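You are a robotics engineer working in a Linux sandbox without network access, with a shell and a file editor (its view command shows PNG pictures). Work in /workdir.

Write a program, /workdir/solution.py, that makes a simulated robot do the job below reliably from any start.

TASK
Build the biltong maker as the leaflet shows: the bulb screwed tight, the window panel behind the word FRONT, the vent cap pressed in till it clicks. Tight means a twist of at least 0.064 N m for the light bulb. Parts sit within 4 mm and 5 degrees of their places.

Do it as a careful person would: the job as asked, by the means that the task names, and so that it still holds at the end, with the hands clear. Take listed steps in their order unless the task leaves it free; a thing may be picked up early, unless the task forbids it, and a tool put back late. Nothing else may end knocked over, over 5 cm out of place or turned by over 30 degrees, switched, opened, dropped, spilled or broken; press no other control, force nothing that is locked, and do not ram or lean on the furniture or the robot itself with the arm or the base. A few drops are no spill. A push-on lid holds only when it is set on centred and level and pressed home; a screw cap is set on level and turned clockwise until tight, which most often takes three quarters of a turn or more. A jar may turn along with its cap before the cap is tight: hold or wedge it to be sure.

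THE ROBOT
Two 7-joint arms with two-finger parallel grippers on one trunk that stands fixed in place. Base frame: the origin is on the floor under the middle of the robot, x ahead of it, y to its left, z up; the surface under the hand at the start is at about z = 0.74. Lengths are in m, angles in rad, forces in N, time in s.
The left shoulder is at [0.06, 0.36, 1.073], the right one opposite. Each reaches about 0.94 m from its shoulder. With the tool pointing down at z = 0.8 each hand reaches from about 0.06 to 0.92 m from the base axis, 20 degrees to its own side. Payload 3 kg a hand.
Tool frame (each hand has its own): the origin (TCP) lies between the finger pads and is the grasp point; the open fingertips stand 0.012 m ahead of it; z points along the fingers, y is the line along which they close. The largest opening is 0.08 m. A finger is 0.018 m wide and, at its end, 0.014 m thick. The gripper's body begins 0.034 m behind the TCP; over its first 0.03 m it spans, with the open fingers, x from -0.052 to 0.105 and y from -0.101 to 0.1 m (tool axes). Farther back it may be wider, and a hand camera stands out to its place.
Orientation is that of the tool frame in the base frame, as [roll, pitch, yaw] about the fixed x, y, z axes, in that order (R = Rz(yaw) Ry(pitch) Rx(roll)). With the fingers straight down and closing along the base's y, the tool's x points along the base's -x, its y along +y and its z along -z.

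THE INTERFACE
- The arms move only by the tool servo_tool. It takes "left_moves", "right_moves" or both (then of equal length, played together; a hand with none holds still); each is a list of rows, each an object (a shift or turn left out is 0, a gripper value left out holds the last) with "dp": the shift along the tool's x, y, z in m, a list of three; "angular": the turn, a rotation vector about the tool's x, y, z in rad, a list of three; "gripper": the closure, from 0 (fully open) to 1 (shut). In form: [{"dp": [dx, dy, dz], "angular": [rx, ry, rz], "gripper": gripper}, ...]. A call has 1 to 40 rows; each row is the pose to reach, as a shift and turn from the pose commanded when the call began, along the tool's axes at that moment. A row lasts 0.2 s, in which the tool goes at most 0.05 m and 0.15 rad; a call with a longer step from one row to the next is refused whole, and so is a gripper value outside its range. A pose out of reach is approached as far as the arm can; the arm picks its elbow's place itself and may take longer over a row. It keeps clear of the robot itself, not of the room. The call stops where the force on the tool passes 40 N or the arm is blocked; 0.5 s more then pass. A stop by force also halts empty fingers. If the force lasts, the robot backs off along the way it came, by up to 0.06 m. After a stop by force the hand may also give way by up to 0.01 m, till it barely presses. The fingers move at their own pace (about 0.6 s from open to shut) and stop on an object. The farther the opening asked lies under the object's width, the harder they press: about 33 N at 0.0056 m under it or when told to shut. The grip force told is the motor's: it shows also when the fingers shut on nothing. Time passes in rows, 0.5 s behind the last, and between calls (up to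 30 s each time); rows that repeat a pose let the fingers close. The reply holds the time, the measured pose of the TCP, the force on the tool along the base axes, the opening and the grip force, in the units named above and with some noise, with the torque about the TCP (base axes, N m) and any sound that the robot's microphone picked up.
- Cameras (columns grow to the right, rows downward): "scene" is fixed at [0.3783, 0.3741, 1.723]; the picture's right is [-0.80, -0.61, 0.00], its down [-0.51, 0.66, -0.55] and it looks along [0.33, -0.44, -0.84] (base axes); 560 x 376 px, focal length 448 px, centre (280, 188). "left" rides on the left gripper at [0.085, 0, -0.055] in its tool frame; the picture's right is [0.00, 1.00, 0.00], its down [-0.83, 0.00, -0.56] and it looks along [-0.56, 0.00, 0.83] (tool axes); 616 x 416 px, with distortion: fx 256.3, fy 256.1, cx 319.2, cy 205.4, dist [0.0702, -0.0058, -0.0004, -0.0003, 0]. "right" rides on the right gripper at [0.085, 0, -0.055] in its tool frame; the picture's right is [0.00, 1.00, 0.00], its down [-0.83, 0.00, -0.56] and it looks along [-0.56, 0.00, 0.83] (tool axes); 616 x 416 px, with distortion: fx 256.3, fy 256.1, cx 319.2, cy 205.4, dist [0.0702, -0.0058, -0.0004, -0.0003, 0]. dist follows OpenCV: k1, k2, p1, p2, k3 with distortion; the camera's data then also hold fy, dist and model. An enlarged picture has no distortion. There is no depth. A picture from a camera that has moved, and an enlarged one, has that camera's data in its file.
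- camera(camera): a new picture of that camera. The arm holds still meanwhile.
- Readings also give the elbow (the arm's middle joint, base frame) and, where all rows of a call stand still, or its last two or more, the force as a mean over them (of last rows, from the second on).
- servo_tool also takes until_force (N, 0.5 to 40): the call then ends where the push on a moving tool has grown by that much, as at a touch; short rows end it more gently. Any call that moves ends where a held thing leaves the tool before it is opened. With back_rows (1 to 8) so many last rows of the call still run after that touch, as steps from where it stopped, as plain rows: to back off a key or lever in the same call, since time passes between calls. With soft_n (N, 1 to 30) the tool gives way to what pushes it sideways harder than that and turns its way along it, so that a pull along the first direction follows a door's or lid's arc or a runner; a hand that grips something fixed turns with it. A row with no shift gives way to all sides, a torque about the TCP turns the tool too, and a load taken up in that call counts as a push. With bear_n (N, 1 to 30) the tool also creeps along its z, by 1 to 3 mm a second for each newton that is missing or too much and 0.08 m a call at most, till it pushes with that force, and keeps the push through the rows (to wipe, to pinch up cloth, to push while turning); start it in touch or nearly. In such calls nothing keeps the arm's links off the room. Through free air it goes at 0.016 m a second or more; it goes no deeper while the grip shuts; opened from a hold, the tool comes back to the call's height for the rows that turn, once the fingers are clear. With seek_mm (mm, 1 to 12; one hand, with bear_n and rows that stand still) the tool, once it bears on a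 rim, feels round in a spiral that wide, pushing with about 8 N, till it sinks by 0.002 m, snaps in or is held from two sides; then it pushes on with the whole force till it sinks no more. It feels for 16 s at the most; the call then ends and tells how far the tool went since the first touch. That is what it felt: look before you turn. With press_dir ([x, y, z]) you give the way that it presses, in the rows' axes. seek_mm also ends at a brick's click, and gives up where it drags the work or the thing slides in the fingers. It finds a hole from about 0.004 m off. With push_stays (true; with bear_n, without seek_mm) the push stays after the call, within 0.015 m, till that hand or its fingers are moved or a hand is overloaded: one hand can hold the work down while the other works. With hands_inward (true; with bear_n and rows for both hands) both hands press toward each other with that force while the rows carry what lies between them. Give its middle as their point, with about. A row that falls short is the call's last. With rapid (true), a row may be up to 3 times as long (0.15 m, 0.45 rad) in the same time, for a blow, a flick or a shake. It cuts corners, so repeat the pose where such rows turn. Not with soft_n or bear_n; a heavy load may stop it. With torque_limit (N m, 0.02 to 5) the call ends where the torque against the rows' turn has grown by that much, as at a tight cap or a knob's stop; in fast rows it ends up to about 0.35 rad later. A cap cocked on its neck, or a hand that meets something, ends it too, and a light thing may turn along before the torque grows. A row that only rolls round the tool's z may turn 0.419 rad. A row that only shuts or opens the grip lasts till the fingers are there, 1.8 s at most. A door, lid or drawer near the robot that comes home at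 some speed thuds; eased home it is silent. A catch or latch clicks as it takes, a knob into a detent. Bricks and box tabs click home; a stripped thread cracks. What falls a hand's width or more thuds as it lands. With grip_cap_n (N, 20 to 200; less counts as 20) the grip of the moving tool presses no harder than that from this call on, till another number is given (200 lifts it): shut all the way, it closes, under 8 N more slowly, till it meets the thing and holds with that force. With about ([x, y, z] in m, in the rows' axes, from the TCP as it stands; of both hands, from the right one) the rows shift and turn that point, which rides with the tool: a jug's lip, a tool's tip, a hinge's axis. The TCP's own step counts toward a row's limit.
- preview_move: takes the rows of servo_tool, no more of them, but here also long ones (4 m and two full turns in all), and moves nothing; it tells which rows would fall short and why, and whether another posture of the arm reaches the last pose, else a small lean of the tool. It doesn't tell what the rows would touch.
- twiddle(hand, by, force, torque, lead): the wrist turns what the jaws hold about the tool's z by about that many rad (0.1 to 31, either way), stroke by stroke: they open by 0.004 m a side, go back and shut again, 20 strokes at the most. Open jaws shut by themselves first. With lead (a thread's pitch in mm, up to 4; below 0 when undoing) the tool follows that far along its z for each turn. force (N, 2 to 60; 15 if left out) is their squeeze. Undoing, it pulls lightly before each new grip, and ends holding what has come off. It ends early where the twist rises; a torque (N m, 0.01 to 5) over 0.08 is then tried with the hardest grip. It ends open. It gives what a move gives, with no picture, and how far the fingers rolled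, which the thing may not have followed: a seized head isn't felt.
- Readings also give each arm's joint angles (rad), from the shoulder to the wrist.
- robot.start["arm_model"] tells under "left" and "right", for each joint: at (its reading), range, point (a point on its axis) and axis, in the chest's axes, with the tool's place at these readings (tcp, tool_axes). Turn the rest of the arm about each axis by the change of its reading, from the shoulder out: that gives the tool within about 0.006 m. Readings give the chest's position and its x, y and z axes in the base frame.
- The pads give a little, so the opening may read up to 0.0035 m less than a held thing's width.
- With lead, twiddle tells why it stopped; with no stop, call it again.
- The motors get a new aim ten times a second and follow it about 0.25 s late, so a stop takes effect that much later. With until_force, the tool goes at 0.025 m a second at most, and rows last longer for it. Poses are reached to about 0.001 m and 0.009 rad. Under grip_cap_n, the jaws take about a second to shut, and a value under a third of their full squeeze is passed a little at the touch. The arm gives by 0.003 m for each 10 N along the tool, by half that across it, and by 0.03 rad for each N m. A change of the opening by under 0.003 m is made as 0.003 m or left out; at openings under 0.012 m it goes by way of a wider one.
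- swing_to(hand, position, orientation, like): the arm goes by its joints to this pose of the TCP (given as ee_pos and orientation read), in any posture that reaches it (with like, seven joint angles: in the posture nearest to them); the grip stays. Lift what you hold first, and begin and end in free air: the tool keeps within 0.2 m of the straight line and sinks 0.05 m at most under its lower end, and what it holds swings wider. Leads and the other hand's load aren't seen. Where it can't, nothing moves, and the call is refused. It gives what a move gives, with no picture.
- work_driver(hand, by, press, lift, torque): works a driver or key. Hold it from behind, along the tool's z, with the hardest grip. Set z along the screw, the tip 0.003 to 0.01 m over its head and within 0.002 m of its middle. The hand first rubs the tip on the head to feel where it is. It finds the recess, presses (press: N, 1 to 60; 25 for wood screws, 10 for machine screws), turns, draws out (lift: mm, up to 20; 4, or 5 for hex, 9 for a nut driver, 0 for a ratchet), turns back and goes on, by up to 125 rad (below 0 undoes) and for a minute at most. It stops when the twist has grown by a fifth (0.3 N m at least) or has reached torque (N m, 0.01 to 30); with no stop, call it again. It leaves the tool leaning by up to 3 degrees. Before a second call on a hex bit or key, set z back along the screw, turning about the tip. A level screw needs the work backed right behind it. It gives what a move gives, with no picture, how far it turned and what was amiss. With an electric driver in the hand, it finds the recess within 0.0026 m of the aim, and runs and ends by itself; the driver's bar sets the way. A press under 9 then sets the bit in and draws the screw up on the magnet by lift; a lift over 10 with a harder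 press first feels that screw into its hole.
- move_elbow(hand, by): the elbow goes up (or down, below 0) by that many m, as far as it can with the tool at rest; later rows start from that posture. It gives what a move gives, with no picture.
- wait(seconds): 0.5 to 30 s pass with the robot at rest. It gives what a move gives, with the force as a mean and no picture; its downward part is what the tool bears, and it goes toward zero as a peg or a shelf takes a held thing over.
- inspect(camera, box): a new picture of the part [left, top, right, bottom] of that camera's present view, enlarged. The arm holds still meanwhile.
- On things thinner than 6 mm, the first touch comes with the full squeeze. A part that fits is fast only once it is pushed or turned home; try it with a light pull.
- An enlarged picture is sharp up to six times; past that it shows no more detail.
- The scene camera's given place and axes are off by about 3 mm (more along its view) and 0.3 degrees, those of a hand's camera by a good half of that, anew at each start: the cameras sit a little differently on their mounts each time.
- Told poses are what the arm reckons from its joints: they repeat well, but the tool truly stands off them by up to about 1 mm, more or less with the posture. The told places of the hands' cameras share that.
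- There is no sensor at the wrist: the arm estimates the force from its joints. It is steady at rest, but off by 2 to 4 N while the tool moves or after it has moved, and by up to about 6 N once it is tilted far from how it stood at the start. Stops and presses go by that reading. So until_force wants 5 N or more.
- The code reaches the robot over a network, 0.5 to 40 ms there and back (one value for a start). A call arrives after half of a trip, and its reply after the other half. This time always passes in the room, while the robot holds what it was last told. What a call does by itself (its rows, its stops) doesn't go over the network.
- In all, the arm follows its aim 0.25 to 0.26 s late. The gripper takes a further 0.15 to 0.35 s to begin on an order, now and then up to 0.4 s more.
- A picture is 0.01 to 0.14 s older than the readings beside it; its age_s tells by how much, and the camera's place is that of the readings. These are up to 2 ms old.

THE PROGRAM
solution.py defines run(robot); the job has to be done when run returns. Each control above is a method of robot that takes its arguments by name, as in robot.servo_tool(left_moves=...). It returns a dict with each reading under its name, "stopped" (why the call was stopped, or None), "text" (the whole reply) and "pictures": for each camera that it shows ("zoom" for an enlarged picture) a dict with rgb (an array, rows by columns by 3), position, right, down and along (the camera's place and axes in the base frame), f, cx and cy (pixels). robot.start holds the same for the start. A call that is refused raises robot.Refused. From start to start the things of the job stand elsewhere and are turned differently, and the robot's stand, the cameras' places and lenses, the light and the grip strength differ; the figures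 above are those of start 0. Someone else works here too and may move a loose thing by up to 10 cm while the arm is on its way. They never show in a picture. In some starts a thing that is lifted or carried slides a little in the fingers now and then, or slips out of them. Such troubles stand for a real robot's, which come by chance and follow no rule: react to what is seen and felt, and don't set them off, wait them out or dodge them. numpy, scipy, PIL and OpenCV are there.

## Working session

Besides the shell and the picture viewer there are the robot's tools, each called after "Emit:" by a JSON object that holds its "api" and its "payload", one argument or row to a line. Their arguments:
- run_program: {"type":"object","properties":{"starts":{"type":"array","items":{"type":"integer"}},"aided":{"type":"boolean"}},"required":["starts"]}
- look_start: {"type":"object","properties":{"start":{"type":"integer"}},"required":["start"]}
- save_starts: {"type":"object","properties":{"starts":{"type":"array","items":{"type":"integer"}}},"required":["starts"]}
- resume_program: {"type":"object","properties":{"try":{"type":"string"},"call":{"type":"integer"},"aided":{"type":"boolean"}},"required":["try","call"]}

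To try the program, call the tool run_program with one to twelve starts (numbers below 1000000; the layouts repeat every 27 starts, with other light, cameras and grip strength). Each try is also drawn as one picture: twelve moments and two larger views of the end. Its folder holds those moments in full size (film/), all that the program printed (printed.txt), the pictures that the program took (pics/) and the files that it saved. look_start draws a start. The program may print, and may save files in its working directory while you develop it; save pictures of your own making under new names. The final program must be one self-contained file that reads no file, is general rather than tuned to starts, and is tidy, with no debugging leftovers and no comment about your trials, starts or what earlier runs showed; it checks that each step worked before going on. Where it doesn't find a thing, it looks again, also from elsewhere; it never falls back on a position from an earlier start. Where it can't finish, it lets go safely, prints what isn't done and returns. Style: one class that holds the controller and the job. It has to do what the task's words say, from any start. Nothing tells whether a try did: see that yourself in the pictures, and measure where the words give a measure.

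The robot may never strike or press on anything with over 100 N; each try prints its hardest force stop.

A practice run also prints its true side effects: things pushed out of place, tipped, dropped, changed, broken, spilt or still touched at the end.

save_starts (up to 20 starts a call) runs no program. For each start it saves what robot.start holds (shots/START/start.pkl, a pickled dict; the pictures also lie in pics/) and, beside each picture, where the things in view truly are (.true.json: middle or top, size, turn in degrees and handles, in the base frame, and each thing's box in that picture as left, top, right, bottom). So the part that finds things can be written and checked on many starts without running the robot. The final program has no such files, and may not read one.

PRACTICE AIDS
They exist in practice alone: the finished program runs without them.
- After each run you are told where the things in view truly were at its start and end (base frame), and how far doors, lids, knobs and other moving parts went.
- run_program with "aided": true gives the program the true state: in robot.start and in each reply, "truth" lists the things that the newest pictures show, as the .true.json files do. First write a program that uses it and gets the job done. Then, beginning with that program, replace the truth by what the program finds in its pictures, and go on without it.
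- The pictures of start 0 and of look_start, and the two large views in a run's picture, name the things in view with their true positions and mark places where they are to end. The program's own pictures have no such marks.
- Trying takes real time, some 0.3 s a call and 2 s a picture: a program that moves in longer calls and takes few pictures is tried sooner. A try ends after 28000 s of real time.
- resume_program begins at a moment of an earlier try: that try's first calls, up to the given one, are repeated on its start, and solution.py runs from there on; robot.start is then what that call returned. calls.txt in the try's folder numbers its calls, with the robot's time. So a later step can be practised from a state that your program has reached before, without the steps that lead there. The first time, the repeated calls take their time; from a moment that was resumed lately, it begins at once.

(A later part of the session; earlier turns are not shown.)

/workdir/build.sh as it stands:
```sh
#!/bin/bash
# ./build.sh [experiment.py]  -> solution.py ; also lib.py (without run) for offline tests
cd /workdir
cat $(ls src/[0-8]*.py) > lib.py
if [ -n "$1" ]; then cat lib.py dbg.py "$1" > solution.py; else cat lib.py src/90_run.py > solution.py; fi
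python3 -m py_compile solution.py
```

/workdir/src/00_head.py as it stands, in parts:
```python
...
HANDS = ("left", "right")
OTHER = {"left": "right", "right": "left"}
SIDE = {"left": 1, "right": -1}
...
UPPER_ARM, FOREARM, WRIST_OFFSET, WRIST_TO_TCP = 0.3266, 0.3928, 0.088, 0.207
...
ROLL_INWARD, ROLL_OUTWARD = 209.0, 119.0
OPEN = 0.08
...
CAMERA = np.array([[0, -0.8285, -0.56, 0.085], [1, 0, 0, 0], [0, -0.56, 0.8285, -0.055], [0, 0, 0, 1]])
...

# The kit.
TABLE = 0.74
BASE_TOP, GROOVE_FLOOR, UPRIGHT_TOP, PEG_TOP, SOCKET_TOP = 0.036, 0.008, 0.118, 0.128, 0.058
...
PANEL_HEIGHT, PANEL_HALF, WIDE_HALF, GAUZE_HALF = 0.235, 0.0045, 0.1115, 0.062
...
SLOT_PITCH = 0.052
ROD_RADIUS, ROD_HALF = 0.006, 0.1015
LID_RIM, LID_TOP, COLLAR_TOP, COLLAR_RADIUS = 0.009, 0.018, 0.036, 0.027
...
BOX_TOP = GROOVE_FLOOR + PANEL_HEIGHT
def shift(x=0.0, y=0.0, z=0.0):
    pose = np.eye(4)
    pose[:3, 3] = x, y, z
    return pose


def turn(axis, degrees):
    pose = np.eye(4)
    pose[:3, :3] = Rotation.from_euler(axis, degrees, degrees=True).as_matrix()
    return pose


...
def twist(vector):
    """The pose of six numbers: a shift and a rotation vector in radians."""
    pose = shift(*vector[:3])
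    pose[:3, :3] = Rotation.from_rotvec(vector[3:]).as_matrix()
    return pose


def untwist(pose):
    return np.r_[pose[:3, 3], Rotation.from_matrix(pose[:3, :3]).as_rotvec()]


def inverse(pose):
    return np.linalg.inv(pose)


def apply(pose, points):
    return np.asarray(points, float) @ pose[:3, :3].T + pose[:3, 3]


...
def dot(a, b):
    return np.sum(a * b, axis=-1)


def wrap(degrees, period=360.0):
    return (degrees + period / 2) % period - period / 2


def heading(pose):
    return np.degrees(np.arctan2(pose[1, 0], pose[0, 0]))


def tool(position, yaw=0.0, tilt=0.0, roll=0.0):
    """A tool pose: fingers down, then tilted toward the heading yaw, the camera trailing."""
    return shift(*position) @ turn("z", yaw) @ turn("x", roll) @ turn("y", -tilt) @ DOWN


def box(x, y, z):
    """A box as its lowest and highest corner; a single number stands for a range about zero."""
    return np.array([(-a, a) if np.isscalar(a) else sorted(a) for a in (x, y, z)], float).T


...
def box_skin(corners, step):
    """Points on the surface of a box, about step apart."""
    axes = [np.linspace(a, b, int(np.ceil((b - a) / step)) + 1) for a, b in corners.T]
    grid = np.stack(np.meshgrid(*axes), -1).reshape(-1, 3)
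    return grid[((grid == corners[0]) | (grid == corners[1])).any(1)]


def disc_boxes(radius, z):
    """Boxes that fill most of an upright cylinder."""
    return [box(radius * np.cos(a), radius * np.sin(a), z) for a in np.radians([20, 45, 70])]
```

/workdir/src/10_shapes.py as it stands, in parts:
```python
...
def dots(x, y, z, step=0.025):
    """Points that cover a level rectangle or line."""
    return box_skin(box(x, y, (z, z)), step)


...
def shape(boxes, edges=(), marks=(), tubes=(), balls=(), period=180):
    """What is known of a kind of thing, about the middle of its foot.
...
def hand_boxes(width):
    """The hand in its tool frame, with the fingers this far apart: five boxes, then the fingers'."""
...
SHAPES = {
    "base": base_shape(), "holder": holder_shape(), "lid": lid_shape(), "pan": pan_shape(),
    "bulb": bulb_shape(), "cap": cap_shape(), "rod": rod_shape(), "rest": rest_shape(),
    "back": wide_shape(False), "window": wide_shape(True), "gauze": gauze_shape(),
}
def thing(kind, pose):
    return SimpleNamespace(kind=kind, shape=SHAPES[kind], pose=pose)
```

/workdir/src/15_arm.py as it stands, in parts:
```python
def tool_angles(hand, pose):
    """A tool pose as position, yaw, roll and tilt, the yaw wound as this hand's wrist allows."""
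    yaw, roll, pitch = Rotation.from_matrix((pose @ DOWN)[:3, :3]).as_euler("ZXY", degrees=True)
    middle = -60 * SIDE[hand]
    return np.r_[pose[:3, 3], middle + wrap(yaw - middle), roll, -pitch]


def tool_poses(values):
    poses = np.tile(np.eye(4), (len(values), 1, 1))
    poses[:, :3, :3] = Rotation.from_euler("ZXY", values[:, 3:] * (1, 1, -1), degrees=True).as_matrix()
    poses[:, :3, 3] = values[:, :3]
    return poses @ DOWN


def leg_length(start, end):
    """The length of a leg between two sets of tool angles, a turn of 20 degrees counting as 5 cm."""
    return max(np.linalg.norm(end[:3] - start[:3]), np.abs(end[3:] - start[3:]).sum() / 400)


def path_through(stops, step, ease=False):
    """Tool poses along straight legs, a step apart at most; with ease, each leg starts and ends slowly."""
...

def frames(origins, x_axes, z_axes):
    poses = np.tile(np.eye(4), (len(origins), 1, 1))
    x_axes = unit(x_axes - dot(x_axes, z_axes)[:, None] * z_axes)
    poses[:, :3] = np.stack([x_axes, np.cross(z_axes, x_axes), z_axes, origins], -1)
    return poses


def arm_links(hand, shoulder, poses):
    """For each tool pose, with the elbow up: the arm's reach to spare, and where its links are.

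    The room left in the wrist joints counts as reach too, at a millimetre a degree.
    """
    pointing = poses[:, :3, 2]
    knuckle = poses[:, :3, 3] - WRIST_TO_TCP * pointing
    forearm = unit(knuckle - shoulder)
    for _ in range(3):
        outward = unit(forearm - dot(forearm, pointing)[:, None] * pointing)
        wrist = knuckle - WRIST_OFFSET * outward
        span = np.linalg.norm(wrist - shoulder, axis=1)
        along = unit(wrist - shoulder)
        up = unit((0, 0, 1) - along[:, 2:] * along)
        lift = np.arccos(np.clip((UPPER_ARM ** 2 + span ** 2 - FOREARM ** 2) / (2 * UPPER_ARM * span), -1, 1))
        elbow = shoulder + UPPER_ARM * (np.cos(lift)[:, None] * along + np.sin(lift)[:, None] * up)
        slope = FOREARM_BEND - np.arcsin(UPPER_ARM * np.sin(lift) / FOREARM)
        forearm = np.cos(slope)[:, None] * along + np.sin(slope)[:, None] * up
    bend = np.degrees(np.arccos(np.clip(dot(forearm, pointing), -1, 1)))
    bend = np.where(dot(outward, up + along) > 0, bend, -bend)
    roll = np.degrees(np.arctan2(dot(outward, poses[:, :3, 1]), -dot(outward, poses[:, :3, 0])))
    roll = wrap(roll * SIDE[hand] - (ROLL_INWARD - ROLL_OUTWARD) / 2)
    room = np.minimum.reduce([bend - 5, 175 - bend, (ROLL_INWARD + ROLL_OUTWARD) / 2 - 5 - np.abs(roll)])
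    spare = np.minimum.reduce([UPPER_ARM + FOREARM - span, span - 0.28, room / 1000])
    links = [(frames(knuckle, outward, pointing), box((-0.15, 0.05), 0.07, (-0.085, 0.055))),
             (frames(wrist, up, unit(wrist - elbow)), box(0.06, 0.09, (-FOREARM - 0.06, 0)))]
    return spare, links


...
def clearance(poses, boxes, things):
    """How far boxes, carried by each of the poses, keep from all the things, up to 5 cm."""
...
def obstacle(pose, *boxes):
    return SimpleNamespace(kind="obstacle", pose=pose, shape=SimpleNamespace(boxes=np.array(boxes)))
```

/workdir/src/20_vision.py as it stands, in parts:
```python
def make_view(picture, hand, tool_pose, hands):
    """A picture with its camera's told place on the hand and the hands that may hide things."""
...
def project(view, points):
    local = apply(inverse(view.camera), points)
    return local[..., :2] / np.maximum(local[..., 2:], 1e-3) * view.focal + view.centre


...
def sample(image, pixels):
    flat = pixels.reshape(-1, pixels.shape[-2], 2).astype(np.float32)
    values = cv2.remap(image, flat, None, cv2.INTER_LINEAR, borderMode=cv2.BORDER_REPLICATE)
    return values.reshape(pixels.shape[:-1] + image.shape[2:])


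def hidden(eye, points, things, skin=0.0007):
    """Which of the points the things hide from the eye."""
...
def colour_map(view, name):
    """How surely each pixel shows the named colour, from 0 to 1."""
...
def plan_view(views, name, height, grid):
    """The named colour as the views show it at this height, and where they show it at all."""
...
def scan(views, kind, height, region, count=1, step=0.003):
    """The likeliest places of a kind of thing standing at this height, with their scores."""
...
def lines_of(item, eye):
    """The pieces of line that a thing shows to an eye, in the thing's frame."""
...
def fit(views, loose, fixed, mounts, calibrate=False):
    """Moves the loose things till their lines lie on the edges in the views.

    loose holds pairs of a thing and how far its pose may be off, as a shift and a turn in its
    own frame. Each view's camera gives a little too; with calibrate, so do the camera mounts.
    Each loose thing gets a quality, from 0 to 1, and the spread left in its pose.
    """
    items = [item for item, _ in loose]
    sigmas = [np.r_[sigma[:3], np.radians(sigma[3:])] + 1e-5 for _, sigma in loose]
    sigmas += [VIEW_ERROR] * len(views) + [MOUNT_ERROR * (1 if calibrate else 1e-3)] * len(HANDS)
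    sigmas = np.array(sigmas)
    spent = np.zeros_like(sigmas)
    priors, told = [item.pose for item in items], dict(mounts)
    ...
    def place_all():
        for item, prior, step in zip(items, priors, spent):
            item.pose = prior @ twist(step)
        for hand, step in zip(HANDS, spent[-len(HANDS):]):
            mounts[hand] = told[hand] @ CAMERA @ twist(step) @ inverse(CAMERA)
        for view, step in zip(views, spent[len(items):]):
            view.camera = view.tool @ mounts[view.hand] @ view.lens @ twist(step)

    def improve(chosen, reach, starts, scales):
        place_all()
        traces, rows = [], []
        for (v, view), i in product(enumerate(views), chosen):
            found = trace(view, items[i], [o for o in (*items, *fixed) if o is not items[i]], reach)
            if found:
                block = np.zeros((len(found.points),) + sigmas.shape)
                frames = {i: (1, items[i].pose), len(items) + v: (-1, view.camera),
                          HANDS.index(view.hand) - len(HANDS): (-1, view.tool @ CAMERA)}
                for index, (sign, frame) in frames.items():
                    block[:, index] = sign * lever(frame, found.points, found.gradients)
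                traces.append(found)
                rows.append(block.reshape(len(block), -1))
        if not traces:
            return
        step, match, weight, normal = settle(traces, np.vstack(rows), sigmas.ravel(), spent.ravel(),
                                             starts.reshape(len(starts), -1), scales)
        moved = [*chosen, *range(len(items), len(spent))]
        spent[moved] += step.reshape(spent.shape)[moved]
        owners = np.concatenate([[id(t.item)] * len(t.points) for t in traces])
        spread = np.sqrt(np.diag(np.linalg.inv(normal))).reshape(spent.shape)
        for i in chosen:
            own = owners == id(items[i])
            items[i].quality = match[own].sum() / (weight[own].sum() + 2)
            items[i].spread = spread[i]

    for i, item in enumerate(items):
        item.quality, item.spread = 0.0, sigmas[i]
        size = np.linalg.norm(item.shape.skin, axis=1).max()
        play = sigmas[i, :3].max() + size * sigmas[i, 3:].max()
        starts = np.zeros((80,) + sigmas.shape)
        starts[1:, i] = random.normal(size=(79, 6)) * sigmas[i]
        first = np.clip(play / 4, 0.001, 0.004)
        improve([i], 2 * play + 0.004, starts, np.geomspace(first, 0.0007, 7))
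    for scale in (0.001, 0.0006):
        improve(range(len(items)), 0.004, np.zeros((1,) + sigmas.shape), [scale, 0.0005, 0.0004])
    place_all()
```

```bash
cd /workdir && df -h . | tail -1; du -sh runs; cat runs/008_start0/pics/0*zoom.json | head -c 900; echo; python3 - <<'E'
p='/workdir/src/15_arm.py';s=open(p).read()
old=s[s.index("    bend = np.degrees(np.arccos(np.clip(dot(forearm"):s.index("    links = [(frames")]
new='''    bend = angle_between(forearm, pointing)
    swivel = angle_between(np.cross(outward, pointing), np.cross(up, along))
    roll = np.degrees(np.arctan2(dot(outward, poses[:, :3, 1]), -dot(outward, poses[:, :3, 0])))
    roll = wrap(roll * SIDE[hand] - (ROLL_INWARD - ROLL_OUTWARD) / 2)
    room = np.minimum.reduce([bend - 5, 170 - bend, 110 - swivel,
                              (ROLL_INWARD + ROLL_OUTWARD) / 2 - 8 - np.abs(roll)])
    spare = np.minimum.reduce([UPPER_ARM + FOREARM - span, span - 0.28, room / 500])
'''
s=s.replace(old,new).replace("at a millimetre a degree","at two millimetres a degree")
s=s.replace("a turn of 20 degrees counting as 5 cm","a turn of 2 degrees counting as 1 cm").replace(".sum() / 400",".sum() / 200")
s=s.replace('''def frames(origins''','''def angle_between(a, b):
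    return np.degrees(np.arccos(np.clip(dot(a, b), -1, 1)))


def frames(origins''')
open(p,'w').write(s)
p='/workdir/src/20_vision.py';s=open(p).read()
s=s.replace("item.pose = prior @ twist(step)","item.pose = prior @ item.pivot @ twist(step) @ inverse(item.pivot)")
s=s.replace("frames = {i: (1, items[i].pose), len(items) + v: (-1, view.camera),","joints = {i: (1, items[i].pose @ items[i].pivot), len(items) + v: (-1, view.camera),").replace("in frames.items()","in joints.items()")
s=s.replace("size = np.linalg.norm(item.shape.skin, axis=1).max()","size = np.linalg.norm(item.shape.skin - item.pivot[:3, 3], axis=1).max()")
s=s.replace("as a shift and a turn in its\n    own frame.","as a shift and a turn in its\n    pivot's frame.")
open(p,'w').write(s)
p='/workdir/src/10_shapes.py';s=open(p).read()
s=s.replace("shape=SHAPES[kind], pose=pose)","shape=SHAPES[kind], pose=pose, pivot=np.eye(4), quality=0.0)")
open(p,'w').write(s)
E
cat > src/30_motion.py <<'E'


def shortfall(value, enough):
    """A cost that is nothing at enough, one at zero and forbidding below zero."""
    return np.clip(1 - value / enough, 0, None) ** 2 + FORBIDDEN * (value < 0)


class Builder:
    """The robot's controller, what it knows of the table, and the steps of the job."""

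    def __init__(self, robot):
        self.robot, self.now = robot, robot.start
        chest = np.array(self.now["chest position"])
        self.shoulders = {hand: chest + self.now["arm_model"][hand]["point"][0] for hand in HANDS}
        self.lenses = self.now["pictures"]
        self.mounts = {hand: np.eye(4) for hand in HANDS}
        self.held = dict.fromkeys(HANDS)
        self.room = [obstacle(np.eye(4), box((0.4, 2), 2, (0, TABLE)), box((-0.3, 0.25), 0.2, (0, 2)))]
        self.things = []
        self.base = None

    # Moving

    def call(self, name, **arguments):
        self.now = getattr(self.robot, name)(**arguments)
        for hand, item in self.held.items():
            if item:
                item.pose = self.pose(hand) @ inverse(item.pivot)
        return self.now

    def pose(self, hand):
        return shift(*self.now[hand + "_ee_pos"]) @ turn("xyz", np.degrees(self.now[hand + "_orientation"]))

    def width(self, hand):
        return self.now[hand + "_width"]

    def others(self, *items):
        return [other for other in self.things if not any(other is item for item in items)]

    def arm(self, hand):
        """The hand and its arm where they are, as obstacles."""
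        _, links = arm_links(hand, self.shoulders[hand], self.pose(hand)[None])
        return [obstacle(self.pose(hand), *hand_boxes(self.width(hand))),
                *(obstacle(poses[0], corners) for poses, corners in links)]

    def margins(self, hand, poses, width, things, load=None):
        """For each tool pose: the reach to spare, the arm's clearance, and that of fingers and load."""
        spare, links = arm_links(hand, self.shoulders[hand], poses)
        things, boxes = things + self.room, hand_boxes(width)
        body = [clearance(poses, boxes[:5], things)]
        body += [clearance(places, corners[None], things) for places, corners in links]
        tip = clearance(poses, boxes[5:], things)
        if load:
            tip = np.minimum(tip, clearance(poses @ inverse(load.pivot), load.shape.boxes, things))
        return spare, np.min(body, axis=0), tip

    def follow(self, hand, path, width=None, **options):
        """Sends the tool through the poses, one to a row, and tells whether it got through."""
        grip = {} if width is None else {"gripper": float(np.clip(1 - width / OPEN, 0, 1))}
        for first in range(0, len(path), 40):
            steps = [untwist(inverse(self.pose(hand)) @ pose) for pose in path[first:first + 40]]
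            rows = [{"dp": step[:3].tolist(), "angular": step[3:].tolist(), **grip} for step in steps]
            self.call("servo_tool", **{hand + "_moves": rows}, **options)
            self.check_hold(hand)
            if self.now["stopped"]:
                return False
        return True

    def check_hold(self, hand):
        item = self.held[hand]
        if item and self.width(hand) < 0.6 * item.gripped - 0.0002:
            self.held[hand], item.pivot = None, np.eye(4)
            raise RuntimeError(f"the {item.kind} slipped out of the fingers")

    def move(self, hand, *goals, step=None, **options):
        """Moves the tool straight from goal to goal."""
        stops = [tool_angles(hand, pose) for pose in (self.pose(hand), *goals)]
        step = step or (0.022 if self.held[hand] else 0.038)
        return self.follow(hand, path_through(stops, step, ease=True), **options)

    def set_width(self, hand, width):
        closure = float(np.clip(1 - width / OPEN, 0, 1))
        self.call("servo_tool", **{hand + "_moves": [{"gripper": closure}, {}]})

    def route(self, hand, goal, things):
        """The poses to pass on a clear way to the goal, and how far it is from being clear."""
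        start, end = tool_angles(hand, self.pose(hand)), tool_angles(hand, goal)
        ways = [[start, end]]
        for height, inward in product(np.arange(0.85, 1.33, 0.04), (1.2, 0.7, 0.62, 0.54)):
            rise = [np.r_[stop[:2], max(stop[2], height), stop[3:]] for stop in (start, end)]
            near = [np.r_[min(stop[0], inward), stop[1:]] for stop in rise]
            ways += [[start, near[0], end], [start, near[1], end], [start, *near, end],
                     [start, rise[0], *near, rise[1], end],
                     [start, rise[0], np.r_[near[0][:3], end[3:]], rise[1], end],
                     [start, rise[0], np.r_[near[1][:3], start[3:]], rise[1], end]]
        distinct = {}
        for way in ways:
            way = [way[0], *(b for a, b in zip(way, way[1:]) if leg_length(a, b) > 1e-6)]
            distinct[np.round(way, 3).tobytes()] = way
        ways = sorted(distinct.values(), key=lambda way: sum(map(leg_length, way, way[1:])) + 0.04 * len(way))
        best = None
        for way in ways:
            path = np.concatenate([self.pose(hand)[None], path_through(way, 0.02)])
            ramp = 0.004 * np.arange(len(path)) - 0.003
            lack = 0
            margins = self.margins(hand, path, self.width(hand), things, self.held[hand])
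            for values, enough in zip(margins, (0.012, 0.018, 0.018)):
                wanted = np.minimum(enough, np.minimum(values[0] + ramp, values[-1] + ramp[::-1]))
                lack = max(lack, (wanted - values).max())
            if best is None or lack < best[1]:
                best = tool_poses(np.array(way[1:] or way)), lack
            if lack <= 0:
                break
        return best

    def travel(self, hand, goal):
        """Takes the tool to the goal by a clear way, sending the other hand aside if need be."""
        other, things = OTHER[hand], self.others(self.held[hand])
        goals, lack = self.route(hand, goal, things + ([] if self.parkable(other) else self.arm(other)))
        if self.parkable(other):
            stops = [tool_angles(hand, pose) for pose in (self.pose(hand), *goals)]
            margins = self.margins(hand, path_through(stops, 0.03), OPEN, self.arm(other), self.held[hand])
            alone = self.margins(hand, path_through(stops, 0.03), OPEN, [], self.held[hand])
            if any(((near < 0.04) & (near < far)).any() for near, far in zip(margins[1:], alone[1:])):
                self.park(other)
                goals, lack = self.route(hand, goal, things + self.arm(other))
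        if lack > 0.012:
            raise RuntimeError(f"the {hand} hand finds no clear way")
        self.move(hand, *goals)
        miss = untwist(inverse(goal) @ self.pose(hand))
        if np.linalg.norm(miss[:3]) > 0.01 or np.linalg.norm(miss[3:]) > 0.08:
            raise RuntimeError(f"the {hand} hand fell short of its goal")

    def parkable(self, hand):
        return not self.held[hand] and np.linalg.norm(self.pose(hand)[:3, 3] - PARK[hand]) > 0.02

    def park(self, hand):
        goals, _ = self.route(hand, tool(PARK[hand]), self.things + self.arm(OTHER[hand]))
        self.move(hand, *goals)
E
cat > src/40_look.py <<'E'

    # Looking

    def look(self, hand, points=None):
        """An enlarged picture of the points, or of nearly all that the hand's camera sees."""
        lens = self.lenses[hand]
        size = np.array(lens["rgb"].shape[1::-1])
        low, high = size * (0.1, 0), size * (0.9, 0.8)
        if points is not None:
            local = apply(inverse(self.pose(hand) @ CAMERA), points)
            spots = np.clip(local[:, :2] / np.maximum(local[:, 2:], 0.02), -1.3, 1.3)
            spots *= 1 + lens["dist"][0] * dot(spots, spots)[:, None]
            pixels = spots * lens["f"] + (lens["cx"], lens["cy"])
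            low = np.clip(pixels.min(0) - 15, 0, size - 70)
            high = np.clip(pixels.max(0) + 15, low + 70, size)
        reply = self.call("inspect", camera=hand, box=[int(value) for value in (*low, *high)])
        hands = [self.arm(hand)[0], *self.arm(OTHER[hand])]
        view = make_view(reply["pictures"]["zoom"], hand, self.pose(hand), hands)
        view.camera = view.tool @ self.mounts[hand] @ view.lens
        return view

    def vantage(self, hand, points, azimuth, elevation, distance):
        """A free tool pose from which the camera sees the points, looking about the given way."""
        focus = points.mean(0)
        options = np.array(list(product(azimuth + np.arange(-90, 91, 15), range(15, 76, 12),
                                        distance + np.array([-0.05, 0, 0.07, 0.15]), (0, 25, -25), (0, 15))))
        yaws, dips, distances, aside, raised = options.T
        yaws, dips = np.radians([np.r_[yaws, azimuth], np.r_[dips, elevation]])
        sights = np.c_[np.cos(yaws) * np.cos(dips), np.sin(yaws) * np.cos(dips), -np.sin(dips)]
        eyes = focus - sights[:-1] * distances[:, None]
        poses = tool_poses(np.c_[eyes, options[:, 0] + aside, 0 * aside, 56 - options[:, 1] + raised])
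        poses = poses @ shift(*-CAMERA[:3, 3])
        cost = (angle_between(sights[:-1], sights[-1]) / 25 + 5 * np.abs(distances - distance)
                + np.abs(aside) / 100 + raised / 100)
        things = self.things + (self.arm(OTHER[hand]) if self.held[OTHER[hand]] else [])
        spare, body, tip = self.margins(hand, poses, OPEN, things)
        cost += shortfall(spare - 0.015, 0.03) + shortfall(np.minimum(body, tip) - 0.02, 0.028)
        cost += FORBIDDEN * (poses[:, 0, 3] < NEAREST)
        order = np.argsort(cost)[:40]
        for i in order:
            cost[i] += 4 * hidden(eyes[i], points, things, skin=0.002).mean()
        best = order[cost[order].argmin()]
        return poses[best], cost[best]

    def observe(self, hand, points, azimuth, elevation, distance=0.3, frame=None):
        """Goes to see the points, and takes a picture of the frame's points or of these."""
        pose, cost = self.vantage(hand, points, azimuth, elevation, distance)
        if cost >= FORBIDDEN:
            raise RuntimeError(f"the {hand} hand finds no place to look from")
        self.travel(hand, pose)
        return self.look(hand, points if frame is None else frame)

    def refit(self, views, *loose, calibrate=False):
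        """Fits things to the views, and tells whether all of them were found there."""
        items = [item for item, _ in loose]
        fit(views, loose, self.others(*items), self.mounts, calibrate)
        for hand, item in self.held.items():
            if item:
                item.pivot = inverse(item.pose) @ self.pose(hand)
        return all(item.quality > FOUND for item in items)

    def search(self, views, kind, region=WORKSPACE):
        """The best thing of a kind in the views that overlaps none of the known ones, or None."""
        height = TABLE + {"bulb": 0.004, "rod": 0.013}.get(kind, 0)
        found = []
        for score, pose in scan(views, kind, height, region, {"rod": 10, "holder": 10}.get(kind, 3)):
            item = thing(kind, pose)
            if kind == "rod":
                pose[2, 3] = TABLE + (ROD_ON_REST if self.on_rest(pose) else ROD_RADIUS)
            if score < 0.7 or self.overlaps(item, 0.012):
                continue
            standing = self.in_slots(item, "window") if kind == "holder" else []
            fit(views, [(item, ROUGHLY)], self.things + standing, self.mounts)
            if item.quality > FOUND and not self.overlaps(item, 0.003):
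                found.append((score ** 2 * item.quality, item))
        return max(found, key=lambda pair: pair[0])[1] if found else None

    def overlaps(self, item, depth):
        things = [other for other in self.things if (other.kind, item.kind) != ("rest", "rod")]
        return clearance(item.pose[None], item.shape.boxes, things)[0] < -min(depth, np.ptp(item.shape.skin, axis=0).min() / 3)

    def on_rest(self, pose):
        return any((np.abs(apply(inverse(rest.pose), pose[:3, 3])[:2]) < (0.045, 0.05)).all()
                   for rest in self.all_of("rest"))

    def all_of(self, *kinds):
        return [item for item in self.things if item.kind in kinds]

    def in_slots(self, holder, kind):
        return [thing(kind, holder.pose @ shift(0, SLOT_PITCH * (slot - 1.5), GROOVE_FLOOR))
                for slot in range(4)]

    def overview(self, stations):
        """Pictures of the table from above, the hands at each pair of places in turn."""
        views = []
        for station in stations:
            for hand, (x, y) in station.items():
                self.travel(hand, tool((x, y, 1.23), tilt=-8))
                views.append(self.look(hand))
        return views

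    def survey(self):
        """Finds all the parts, the holder, the rod rest and what stands round them."""
        for hand in HANDS:
            x, y, z = self.pose(hand)[:3, 3]
            self.move(hand, tool((max(x, 0.5), y, z + 0.02)), tool((max(x, 0.55), min(y, 0.3), 1.2)))
        views = self.overview([{"left": (0.6, 0.27), "right": (0.6, -0.4)}, {"right": (0.62, -0.1)}])
        for kind in ("base", "lid", "holder", "pan", "rest", "rod", "rod", "rod", "bulb", "cap"):
            item = self.search(views, kind)
            if not item:
                views += self.overview([{"right": (0.52, -0.3), "left": (0.55, 0.08)}])
                item = self.search(views, kind)
            if not item:
                raise RuntimeError(f"no {kind} is to be seen")
            self.things.append(item)
            if kind == "base":
                self.base = item
                self.find_room(views)
            elif kind == "holder":
                self.things += self.in_slots(item, "window")
        self.room.append(obstacle(self.all_of("bulb")[0].pose, *disc_boxes(0.02, (-0.004, 0.02))))
        self.calibrate(views)
        self.find_panels(views)

    def find_room(self, views):
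        """Takes what lies left of the table's edge, and the paper behind the base, as tall obstacles."""
        xs, ys = np.arange(0.5, 1.2, 0.005), np.arange(-0.8, 0.9, 0.005)
        grid = np.dstack(np.meshgrid(xs, ys, indexing="ij"))
        table = plan_view(views, "table", TABLE, grid)[xs < 0.8] > 0.6
        boxes = [box((-1, 2), (ys[table.mean(0) > 0.3].max(), 2), (0, 2))]
        paper = (plan_view(views, "plain", TABLE, grid) > 0.7).astype(np.uint8)
        paper = cv2.morphologyEx(paper, cv2.MORPH_OPEN, np.ones((2, 10), np.uint8))
        x, y, _ = self.base.pose[:3, 3]
        for left in np.arange(y + 0.1, y - 0.6, -0.1):
            rows = paper[:, (ys <= left) & (ys > left - 0.1)].any(1) & (xs > x + 0.12)
            if rows.any():
                foot = xs[rows.argmax()]
                boxes += [box((foot + lean, 2), (left - 0.1, left), (0, TABLE + height))
                          for lean, height in ((0, 0.1), (0.02, 0.2), (0.04, 0.28))]
        self.room.append(obstacle(np.eye(4), *boxes))

    def calibrate(self, views):
        """Looks at the base from several sides to learn how the cameras sit, and where FRONT is."""
        corners = apply(self.base.pose, box_skin(box(0.085, 0.125, (BASE_TOP, BASE_TOP)), 1))
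        frame = apply(self.base.pose, self.base.shape.skin)
        close = []
        for hand in reversed(HANDS):
            for azimuth, elevation in ((0, 42), (75, 70), (15, 75)):
                close.append(self.observe(hand, corners, -SIDE[hand] * azimuth, elevation, 0.3, frame))
        if not self.refit(close + views, (self.base, ROUGHLY), calibrate=True):
            raise RuntimeError("the base is not where it was seen")
        face = np.array(list(product([-0.085], np.linspace(-0.06, 0.06, 120), np.linspace(0.01, 0.026, 12))))
        light = sample(close[0].colour, project(close[0], apply(self.base.pose, face))).mean(-1)
        if (light < np.percentile(light, 70) - 0.35).mean() < 0.05:
            self.base.pose = self.base.pose @ turn("z", 180)

    def find_panels(self, views):
        """Tells which panel stands in each slot of the holder, and how."""
        holder = self.all_of("holder")[0]
        frame = apply(holder.pose, box_skin(box(0.123, 0.1, (0, BOX_TOP)), 1))
        tops = apply(holder.pose, box_skin(box((-0.1, 0), 0.08, (0.15, BOX_TOP)), 1))
        views = views + [self.observe("left", tops, heading(holder.pose) + aside, 45, 0.33, frame)
                         for aside in (-20, 10)]
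        self.refit(views, (holder, ROUGHLY))
        self.things = self.others(*self.all_of("window"))
        panels = self.in_slots(holder, "window")
        for slot, blank in enumerate(panels):
            options = [thing("window", blank.pose), thing("gauze", blank.pose),
                       thing("gauze", blank.pose @ turn("z", 180))]
            for option in options:
                fit(views, [(option, STANDING)], self.things + panels[:slot] + panels[slot + 1:], self.mounts)
            panels[slot] = max(options, key=lambda option: option.quality)
        wide = [panel for panel in panels if panel.kind == "window"]
        if len(wide) != 2:
            raise RuntimeError("the holder doesn't hold two wide and two gauze panels")
        edge = dots(0.1, (0, 0), PANEL_HEIGHT, 0.01)
        green = colour_map(views[-1], "green")
        max(wide, key=lambda panel: sample(green, project(views[-1], apply(panel.pose, edge))).mean()).kind = "back"
        self.things += panels
E
python3 - <<'E'
p='/workdir/src/00_head.py';s=open(p).read()
s=s.replace('''
# The kit.''','''PARK = {"left": (0.52, 0.33, 1.22), "right": (0.52, -0.45, 1.2)}
NEAREST = 0.45
WORKSPACE = ((0.42, 1.0), (-0.7, 0.5))
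FORBIDDEN = 100.0

# How far a pose may be off, as a shift and a turn, and the least quality of a fit that counts.
ROUGHLY = (0.005, 0.005, 0.0007, 0.05, 0.05, 2.0)
NEARLY = (0.002, 0.002, 0.0007, 0.05, 0.05, 0.7)
STANDING = (0.003, 0.001, 0.0007, 1.5, 0.1, 0.2)
HELD = (0.003, 0.0012, 0.003, 0.5, 2.0, 0.7)
FOUND = 0.25

# The kit.''')
s=s.replace("ROD_RADIUS, ROD_HALF = 0.006, 0.1015","ROD_RADIUS, ROD_HALF, ROD_ON_REST = 0.006, 0.1015, 0.02")
open(p,'w').write(s)
E
cat > dbg.py <<'E'


# ---- development only ----
import pickle, os, time, traceback
_fit = fit
_log = {'n': 0, 'pics': 0}
def show(it):
    e = Rotation.from_matrix(it.pose[:3, :3]).as_euler('ZYX', degrees=True)
    return f"{it.kind} {np.round(it.pose[:3,3],4)} ypr {np.round(e,2)} q {it.quality:.2f}"
def mm(T):
    v = untwist(T); return f"{np.round(v[:3]*1e3,1)}mm {np.round(np.degrees(v[3:]),2)}deg"
def overlay(view, items, others):
    im = np.clip(np.exp(view.colour) - 8, 0, 255).astype('u1'); eye = view.camera[:3, 3]
    for k, it in enumerate(items):
        lines = apply(it.pose, lines_of(it, eye))
        if not len(lines): continue
        hid = hidden(eye, lines.mean(1), [*items, *others, *view.hands]) | (apply(inverse(view.camera), lines.mean(1))[:, 2] < 0.03)
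        a = lines[:, 0] * .7 + lines[:, 1] * .3; b = lines[:, 0] * .3 + lines[:, 1] * .7
        for p, q in zip(project(view, a)[~hid], project(view, b)[~hid]):
            f = lambda x: tuple(np.clip(np.round(x * 16), -1e6, 1e6).astype(int).tolist())
            cv2.line(im, f(p), f(q), [(255,0,0),(0,255,0),(255,0,255),(255,255,0),(0,255,255)][k % 5], 1, cv2.LINE_AA, 4)
    return im
def slim(it):
    return dict(kind=it.kind, pose=it.pose.copy(), pivot=getattr(it, 'pivot', None), boxes=it.shape.boxes if it.kind == 'obstacle' else None)
def fat(d):
    if d['kind'] == 'obstacle': return obstacle(d['pose'], *d['boxes'])
    it = thing(d['kind'], d['pose'].copy()); it.pivot = d['pivot'].copy(); return it
_Builder = Builder
class Builder(_Builder):
    def call(self, name, **a):
        r = super().call(name, **a); self.calls = getattr(self, 'calls', 0) + 1
        extra = [l for l in r['text'].split('\n') if l.strip() and not l.startswith(('t:', 'left_', 'right_', 'chest', 'left joints', 'right joints', 'stopped in'))]
        if name != 'inspect' and (r['stopped'] or extra):
            h = a.get('hand') or ('left' if 'left_moves' in a else 'right')
            print(f'   [{self.calls}] {name} {h}: STOP={r["stopped"]} F={r[h+"_contact_force"]} w={r[h+"_width"]}', extra)
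        for t in r.get('truth', []): self.__dict__.setdefault('truth', {})[t['name'] + (str(np.round(t['centre'], 2)) if t['name'][:4] in ('gauz', 'hang') else '')] = t
        return r
    def look(self, hand, points=None):
        v = super().look(hand, points); _log['pics'] += 1; v.n = _log['pics']; return v
    def travel(self, hand, goal):
        t = time.process_time(); super().travel(hand, goal)
        print(f'  [{self.calls}] t={self.now["t"]:.0f} travel {hand} {np.round(tool_angles(hand, goal), 2)} miss {mm(inverse(goal) @ self.pose(hand))} cpu {time.process_time()-t:.1f}')
    def route(self, hand, goal, things):
        r = super().route(hand, goal, things)
        if r[1] > 0: print('   route lack', hand, round(r[1], 4), np.round(tool_angles(hand, self.pose(hand)), 2), '->', np.round(tool_angles(hand, goal), 2))
        return r
    def refit(self, views, *loose, **k):
        _log['n'] += 1; n = _log['n']; items = [i for i, _ in loose]; before = [i.pose.copy() for i in items]
        os.makedirs('fits', exist_ok=True)
        pickle.dump(dict(views=[{**{a: b for a, b in vars(v).items() if a not in ('colour', 'free', 'hands')}, 'hands': [slim(h) for h in v.hands]} for v in views],
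                         loose=[(slim(i), s) for i, s in loose], fixed=[slim(o) for o in self.others(*items)], mounts=dict(self.mounts)), open(f'fits/{n:03d}.pkl', 'wb'))
        ok = super().refit(views, *loose, **k)
        for i, b in zip(items, before): print(f'  [{self.calls}] fit{n} {show(i)} moved {mm(inverse(b) @ i.pose)}')
        ims = [overlay(v, items, self.others(*items)) for v in views[-3:]]; h = min(i.shape[0] for i in ims)
        cv2.imwrite(f'fits/{n:03d}.jpg', np.hstack([i[:h] for i in ims])[..., ::-1], [1, 88])
        return ok
    def dump(self, name='state.pkl'):
        pickle.dump(dict(things=[{**slim(t), 'extra': {k: v for k, v in vars(t).items() if k not in ('shape', 'pose', 'pivot', 'kind')}} for t in self.things], room=[slim(t) for t in self.room], mounts=self.mounts,
                         start={k: v for k, v in self.now.items() if k != 'pictures'}, calls=self.calls), open(name, 'wb'))
    def load(self, name):
        d = pickle.load(open(name, 'rb')); self.things = [fat(t) for t in d['things']]; self.room = [fat(t) for t in d['room']]; self.mounts = d['mounts']
        for t, e in zip(self.things, d['things']): vars(t).update(e['extra'])
        self.base = self.all_of('base')[0]; self.calls = d['calls']
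E
cat > e6.py <<'E'
def run(robot):
    b=Builder(robot)
    try:
        b.survey()
    except Exception: traceback.print_exc(file=__import__('sys').stdout)
    for t in b.things: print(show(t))
    for h in HANDS: print(h, mm(inverse(CAMERA)@b.mounts[h]@CAMERA))
    print(np.round(b.room[1].shape.boxes[:,0,:2],3).tolist())
    b.dump()
E
./build.sh e6.py
```

```text
/dev/vda        252G  1.7G   80G   2% /
161M	runs
{"position": [0.5495, 0.2503, 1.1786], "right": [1.0, 0.0082, 0.0016], "down": [-0.0017, 0.004, 1.0], "along": [0.0081, -1.0, 0.004], "f": 697.9, "cx": 313.6, "cy": 196.1, "age_s": 0.042}{"position": [0.5496, 0.2503, 1.1786], "right": [1.0, 0.0071, 0.0023], "down": [-0.0023, 0.0039, 1.0], "along": [0.0071, -1.0, 0.0039], "f": 701.7, "cx": 313.6, "cy": 194.6, "age_s": 0.032}{"position": [0.5495, 0.2502, 1.1787], "right": [1.0, 0.0068, 0.0022], "down": [-0.0022, 0.0039, 1.0], "along": [0.0068, -1.0, 0.0039], "f": 875.1, "cx": 315.0, "cy": 246.9, "age_s": 0.046}{"position": [0.4643, -0.1984, 1.1757], "right": [0.0057, 1.0, -0.0038], "down": [0.8237, -0.0026, 0.567], "along": [0.567, -0.0064, -0.8237], "f": 736.8, "cx": 315.3, "cy": -85.8, "age_s": 0.019}{"position": [0.6064, 0.2927, 0.9449], "right": [0.1265, 0.992, 0.0001], "down": [0.184, -0.0236, 0.9826], "along": [0.9748, -0.1244, -0.18
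```

Emit:
{"api": "run_program", "payload": {
  "starts": [27,33,53]
}}

```text
start 27: the program crashed; ended at 6 s after 4 calls; force stops 0; side effects: none; picture: runs/010_start27/film.png
truly, at the start (base frame, m): back panel middle [0.799, 0.269, 0.866], turned -7.0 degrees; window panel middle [0.787, 0.166, 0.866], turned -7.0 degrees; gauze panel middle [0.794, 0.223, 0.865], turned -7.0 degrees; gauze panel middle [0.782, 0.12, 0.865], turned -7.0 degrees; drip pan middle [0.536, -0.468, 0.749], turned -83.0 degrees; hanging rod middle [0.489, -0.103, 0.76], turned -97.0 degrees; hanging rod middle [0.523, -0.107, 0.76], turned -97.0 degrees; hanging rod middle [0.558, -0.112, 0.76], turned -97.0 degrees; vented lid middle [0.708, -0.428, 0.758], turned -87.0 degrees; light bulb middle [0.594, 0.094, 0.78], turned -79.0 degrees; vent cap middle [0.551, -0.305, 0.752], turned -87.0 degrees; bulb stand middle [0.594, 0.094, 0.752], turned -79.0 degrees; panel holder middle [0.79, 0.188, 0.758], turned -97.0 degrees; grooved base middle [0.695, -0.12, 0.804], turned -90.0 degrees; rod rest middle [0.523, -0.107, 0.75], turned -97.0 degrees
truly, at the end (base frame, m): back panel middle [0.799, 0.269, 0.866], turned -7.0 degrees; window panel middle [0.787, 0.166, 0.866], turned -7.0 degrees; gauze panel middle [0.794, 0.223, 0.865], turned -7.0 degrees; gauze panel middle [0.782, 0.12, 0.865], turned -7.0 degrees; drip pan middle [0.536, -0.468, 0.749], turned -83.0 degrees; hanging rod middle [0.489, -0.103, 0.76], turned -97.0 degrees; hanging rod middle [0.523, -0.107, 0.76], turned -97.0 degrees; hanging rod middle [0.558, -0.112, 0.76], turned -97.0 degrees; vented lid middle [0.708, -0.428, 0.758], turned -87.0 degrees; light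 bulb middle [0.594, 0.094, 0.78], turned -79.0 degrees; vent cap middle [0.551, -0.305, 0.752], turned -87.0 degrees
  [3] t=6 travel left [ 0.6   0.27  1.23  0.    0.   -8.  ] miss [-0.3 -0.4 -0.9]mm [ 0.22 -0.09 -0.09]deg cpu 0.0
Traceback (most recent call last):
  File "solution.py", line 1061, in run
    b.survey()
    ~~~~~~~~^^
  File "solution.py", line 922, in survey
    views = self.overview([{"left": (0.6, 0.27), "right": (0.6, -0.4)}, {"right": (0.62, -0.1)}])
  File "solution.py", line 914, in overview
    views.append(self.look(hand))
                 ~~~~~~~~~^^^^^^
  File "solution.py", line 1033, in look
    v = super().look(hand, points); _log['pics'] += 1; v.n = _log['pics']; return v
  File "solution.py", line 832, in look
    hands = [self.arm(hand)[0], *self.arm(OTHER[hand])]
             ~~~~~~~~^^^^^^
  File "solution.py", line 718, in arm
    _, links = arm_links(hand, self.shoulders[hand], self.pose(hand)[None])
                                                     ~~~~~~~~~^^^^^^
  File "solution.py", line 708, in pose
    return shift(*self.now[hand + "_ee_pos"]) @ turn("xyz", np.degrees(self.now[hand + "_orientation"]))
                  ~~~~~~~~^^^^^^^^^^^^^^^^^^
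KeyError: 'left_ee_pos'
left [0. 0. 0.]mm [0. 0. 0.]deg
right [0. 0. 0.]mm [0. 0. 0.]deg
Traceback (most recent call last):
  File "solution.py", line 1065, in run
    print(np.round(b.room[1].shape.boxes[:,0,:2],3).tolist())
                   ~~~~~~^^^
IndexError: list index out of range

start 33: the program crashed; ended at 8 s after 4 calls; force stops 0; side effects: none; picture: runs/010_start33/film.png
truly, at the start (base frame, m): back panel middle [0.795, 0.435, 0.866], turned 16.0 degrees; window panel middle [0.824, 0.335, 0.866], turned 16.0 degrees; gauze panel middle [0.808, 0.39, 0.865], turned 16.0 degrees; gauze panel middle [0.837, 0.29, 0.865], turned 16.0 degrees; drip pan middle [0.694, -0.316, 0.749], turned -106.0 degrees; hanging rod middle [0.597, 0.045, 0.76], turned -91.0 degrees; hanging rod middle [0.632, 0.044, 0.76], turned -91.0 degrees; hanging rod middle [0.667, 0.043, 0.76], turned -91.0 degrees; vented lid middle [0.893, -0.294, 0.758], turned 82.0 degrees; light bulb middle [0.612, 0.261, 0.78], turned -71.0 degrees; vent cap middle [0.649, -0.125, 0.752], turned -94.0 degrees
truly, at the end (base frame, m): back panel middle [0.795, 0.435, 0.866], turned 16.0 degrees; window panel middle [0.824, 0.335, 0.866], turned 16.0 degrees; gauze panel middle [0.808, 0.39, 0.865], turned 16.0 degrees; gauze panel middle [0.837, 0.29, 0.865], turned 16.0 degrees; drip pan middle [0.694, -0.316, 0.749], turned -106.0 degrees; hanging rod middle [0.597, 0.045, 0.76], turned -91.0 degrees; hanging rod middle [0.632, 0.044, 0.76], turned -91.0 degrees; hanging rod middle [0.667, 0.043, 0.76], turned -91.0 degrees; vented lid middle [0.893, -0.294, 0.758], turned 82.0 degrees; light bulb middle [0.612, 0.261, 0.78], turned -71.0 degrees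; vent cap middle [0.649, -0.125, 0.752], turned -94.0 degrees
  [3] t=8 travel left [ 0.6   0.27  1.23  0.    0.   -8.  ] miss [-0.1 -1.   0.2]mm [-0.14 -0.09  0.32]deg cpu 0.0
Traceback (most recent call last):
  File "solution.py", line 1061, in run
    b.survey()
    ~~~~~~~~^^
  File "solution.py", line 922, in survey
    views = self.overview([{"left": (0.6, 0.27), "right": (0.6, -0.4)}, {"right": (0.62, -0.1)}])
  File "solution.py", line 914, in overview
    views.append(self.look(hand))
                 ~~~~~~~~~^^^^^^
  File "solution.py", line 1033, in look
    v = super().look(hand, points); _log['pics'] += 1; v.n = _log['pics']; return v
  File "solution.py", line 832, in look
    hands = [self.arm(hand)[0], *self.arm(OTHER[hand])]
             ~~~~~~~~^^^^^^
  File "solution.py", line 718, in arm
    _, links = arm_links(hand, self.shoulders[hand], self.pose(hand)[None])
                                                     ~~~~~~~~~^^^^^^
  File "solution.py", line 708, in pose
    return shift(*self.now[hand + "_ee_pos"]) @ turn("xyz", np.degrees(self.now[hand + "_orientation"]))
                  ~~~~~~~~^^^^^^^^^^^^^^^^^^
KeyError: 'left_ee_pos'
left [0. 0. 0.]mm [0. 0. 0.]deg
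right [0. 0. 0.]mm [0. 0. 0.]deg
Traceback (most recent call last):
  File "solution.py", line 1065, in run
    print(np.round(b.room[1].shape.boxes[:,0,:2],3).tolist())
                   ~~~~~~^^^
IndexError: list index out of range

start 53: the program crashed; ended at 7 s after 4 calls; force stops 0; side effects: none; picture: runs/010_start53/film.png
truly, at the start (base frame, m): back panel middle [0.838, 0.216, 0.866], turned -7.0 degrees; window panel middle [0.825, 0.113, 0.866], turned -7.0 degrees; gauze panel middle [0.832, 0.17, 0.865], turned -7.0 degrees; gauze panel middle [0.82, 0.067, 0.865], turned -7.0 degrees; drip pan middle [0.607, -0.464, 0.749], turned -20.0 degrees; hanging rod middle [0.53, -0.11, 0.76], turned -89.0 degrees; hanging rod middle [0.565, -0.109, 0.76], turned -89.0 degrees; hanging rod middle [0.6, -0.108, 0.76], turned -89.0 degrees; vented lid middle [0.824, -0.447, 0.758], turned -89.0 degrees; light bulb middle [0.589, 0.107, 0.78], turned -72.0 degrees; vent cap middle [0.632, -0.329, 0.752], turned -88.0 degrees; bulb stand middle [0.589, 0.107, 0.752], turned -72.0 degrees; panel holder middle [0.828, 0.135, 0.758], turned -97.0 degrees; rod rest middle [0.564, -0.109, 0.75], turned -89.0 degrees; grooved base middle [0.745, -0.12, 0.804], turned -90.0 degrees
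truly, at the end (base frame, m): back panel middle [0.838, 0.216, 0.866], turned -7.0 degrees; window panel middle [0.825, 0.113, 0.866], turned -7.0 degrees; gauze panel middle [0.832, 0.17, 0.865], turned -7.0 degrees; gauze panel middle [0.82, 0.067, 0.865], turned -7.0 degrees; drip pan middle [0.607, -0.464, 0.749], turned -20.0 degrees; hanging rod middle [0.53, -0.11, 0.76], turned -89.0 degrees; hanging rod middle [0.565, -0.109, 0.76], turned -89.0 degrees; hanging rod middle [0.6, -0.108, 0.76], turned -89.0 degrees; vented lid middle [0.824, -0.447, 0.758], turned -89.0 degrees; light bulb middle [0.589, 0.107, 0.78], turned -72.0 degrees; vent cap middle [0.632, -0.329, 0.752], turned -88.0 degrees
  [3] t=7 travel left [ 0.6   0.27  1.23  0.    0.   -8.  ] miss [-0.7  0.1  0.5]mm [-0.    0.19  0.26]deg cpu 0.0
Traceback (most recent call last):
  File "solution.py", line 1061, in run
    b.survey()
    ~~~~~~~~^^
  File "solution.py", line 922, in survey
    views = self.overview([{"left": (0.6, 0.27), "right": (0.6, -0.4)}, {"right": (0.62, -0.1)}])
  File "solution.py", line 914, in overview
    views.append(self.look(hand))
                 ~~~~~~~~~^^^^^^
  File "solution.py", line 1033, in look
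    v = super().look(hand, points); _log['pics'] += 1; v.n = _log['pics']; return v
  File "solution.py", line 832, in look
    hands = [self.arm(hand)[0], *self.arm(OTHER[hand])]
             ~~~~~~~~^^^^^^
  File "solution.py", line 718, in arm
    _, links = arm_links(hand, self.shoulders[hand], self.pose(hand)[None])
                                                     ~~~~~~~~~^^^^^^
  File "solution.py", line 708, in pose
    return shift(*self.now[hand + "_ee_pos"]) @ turn("xyz", np.degrees(self.now[hand + "_orientation"]))
                  ~~~~~~~~^^^^^^^^^^^^^^^^^^
KeyError: 'left_ee_pos'
left [0. 0. 0.]mm [0. 0. 0.]deg
right [0. 0. 0.]mm [0. 0. 0.]deg
Traceback (most recent call last):
  File "solution.py", line 1065, in run
    print(np.round(b.room[1].shape.boxes[:,0,:2],3).tolist())
                   ~~~~~~^^^
IndexError: list index out of range
```

```bash
cd /workdir && python3 - <<'E'
p='/workdir/src/30_motion.py';s=open(p).read()
s=s.replace('''        self.now = getattr(self.robot, name)(**arguments)
''','''        reply = getattr(self.robot, name)(**arguments)
        self.now = {**self.now, **reply}
''')
s=s.replace('''inverse(item.pivot)
        return self.now
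''','''inverse(item.pivot)
        return reply
''')
open(p,'w').write(s)
p='/workdir/dbg.py';s=open(p).read()
s=s.replace("_fit = fit\n","""import builtins, sys
_file = open('log.txt', 'w', buffering=1)
def print(*a, **k): builtins.print(*a, file=_file)
def say(*a): builtins.print(*a); print(*a)
def oops():
    print(traceback.format_exc()); builtins.print(traceback.format_exc().strip().split('\\n')[-1])
""")
open(p,'w').write(s)
E
cat > e6.py <<'E'
def run(robot):
    b=Builder(robot)
    try:
        b.survey()
    except Exception: oops()
    for t in b.things: print(show(t))
    for h in HANDS: print(h, mm(inverse(CAMERA)@b.mounts[h]@CAMERA))
    print(np.round(b.room[-2].shape.boxes[:,0,:2],3).tolist())
    b.dump()
E
./build.sh e6.py
```

```text
(no output)
```

Emit:
{"api": "run_program", "payload": {
  "starts": [33]
}}

```text
start 33: the program ran to its end; ended at 41 s after 24 calls; force stops 0; side effects: none; picture: runs/011_start33/film.png
truly, at the start (base frame, m): back panel middle [0.795, 0.435, 0.866], turned 16.0 degrees; window panel middle [0.824, 0.335, 0.866], turned 16.0 degrees; gauze panel middle [0.808, 0.39, 0.865], turned 16.0 degrees; gauze panel middle [0.837, 0.29, 0.865], turned 16.0 degrees; drip pan middle [0.694, -0.316, 0.749], turned -106.0 degrees; hanging rod middle [0.597, 0.045, 0.76], turned -91.0 degrees; hanging rod middle [0.632, 0.044, 0.76], turned -91.0 degrees; hanging rod middle [0.667, 0.043, 0.76], turned -91.0 degrees; vented lid middle [0.893, -0.294, 0.758], turned 82.0 degrees; light bulb middle [0.612, 0.261, 0.78], turned -71.0 degrees; vent cap middle [0.649, -0.125, 0.752], turned -94.0 degrees
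truly, at the end (base frame, m): back panel middle [0.795, 0.435, 0.866], turned 16.0 degrees; window panel middle [0.824, 0.335, 0.866], turned 16.0 degrees; gauze panel middle [0.808, 0.39, 0.865], turned 16.0 degrees; gauze panel middle [0.837, 0.29, 0.865], turned 16.0 degrees; drip pan middle [0.694, -0.316, 0.749], turned -106.0 degrees; hanging rod middle [0.597, 0.045, 0.76], turned -91.0 degrees; hanging rod middle [0.632, 0.044, 0.76], turned -91.0 degrees; hanging rod middle [0.667, 0.043, 0.76], turned -91.0 degrees; vented lid middle [0.893, -0.294, 0.758], turned 82.0 degrees; light bulb middle [0.612, 0.261, 0.78], turned -71.0 degrees; vent cap middle [0.649, -0.125, 0.752], turned -94.0 degrees; grooved base middle [0.795, 0.03, 0.804], turned -90.0 degrees; leaflet middle [1.113, -0.207, 0.873], turned -90.0 degrees; rod rest middle [0.631, 0.044, 0.75], turned -91.0 degrees; bulb stand middle [0.612, 0.261, 0.752], turned -71.0 degrees; panel holder middle [0.818, 0.357, 0.758], turned -74.0 degrees
```

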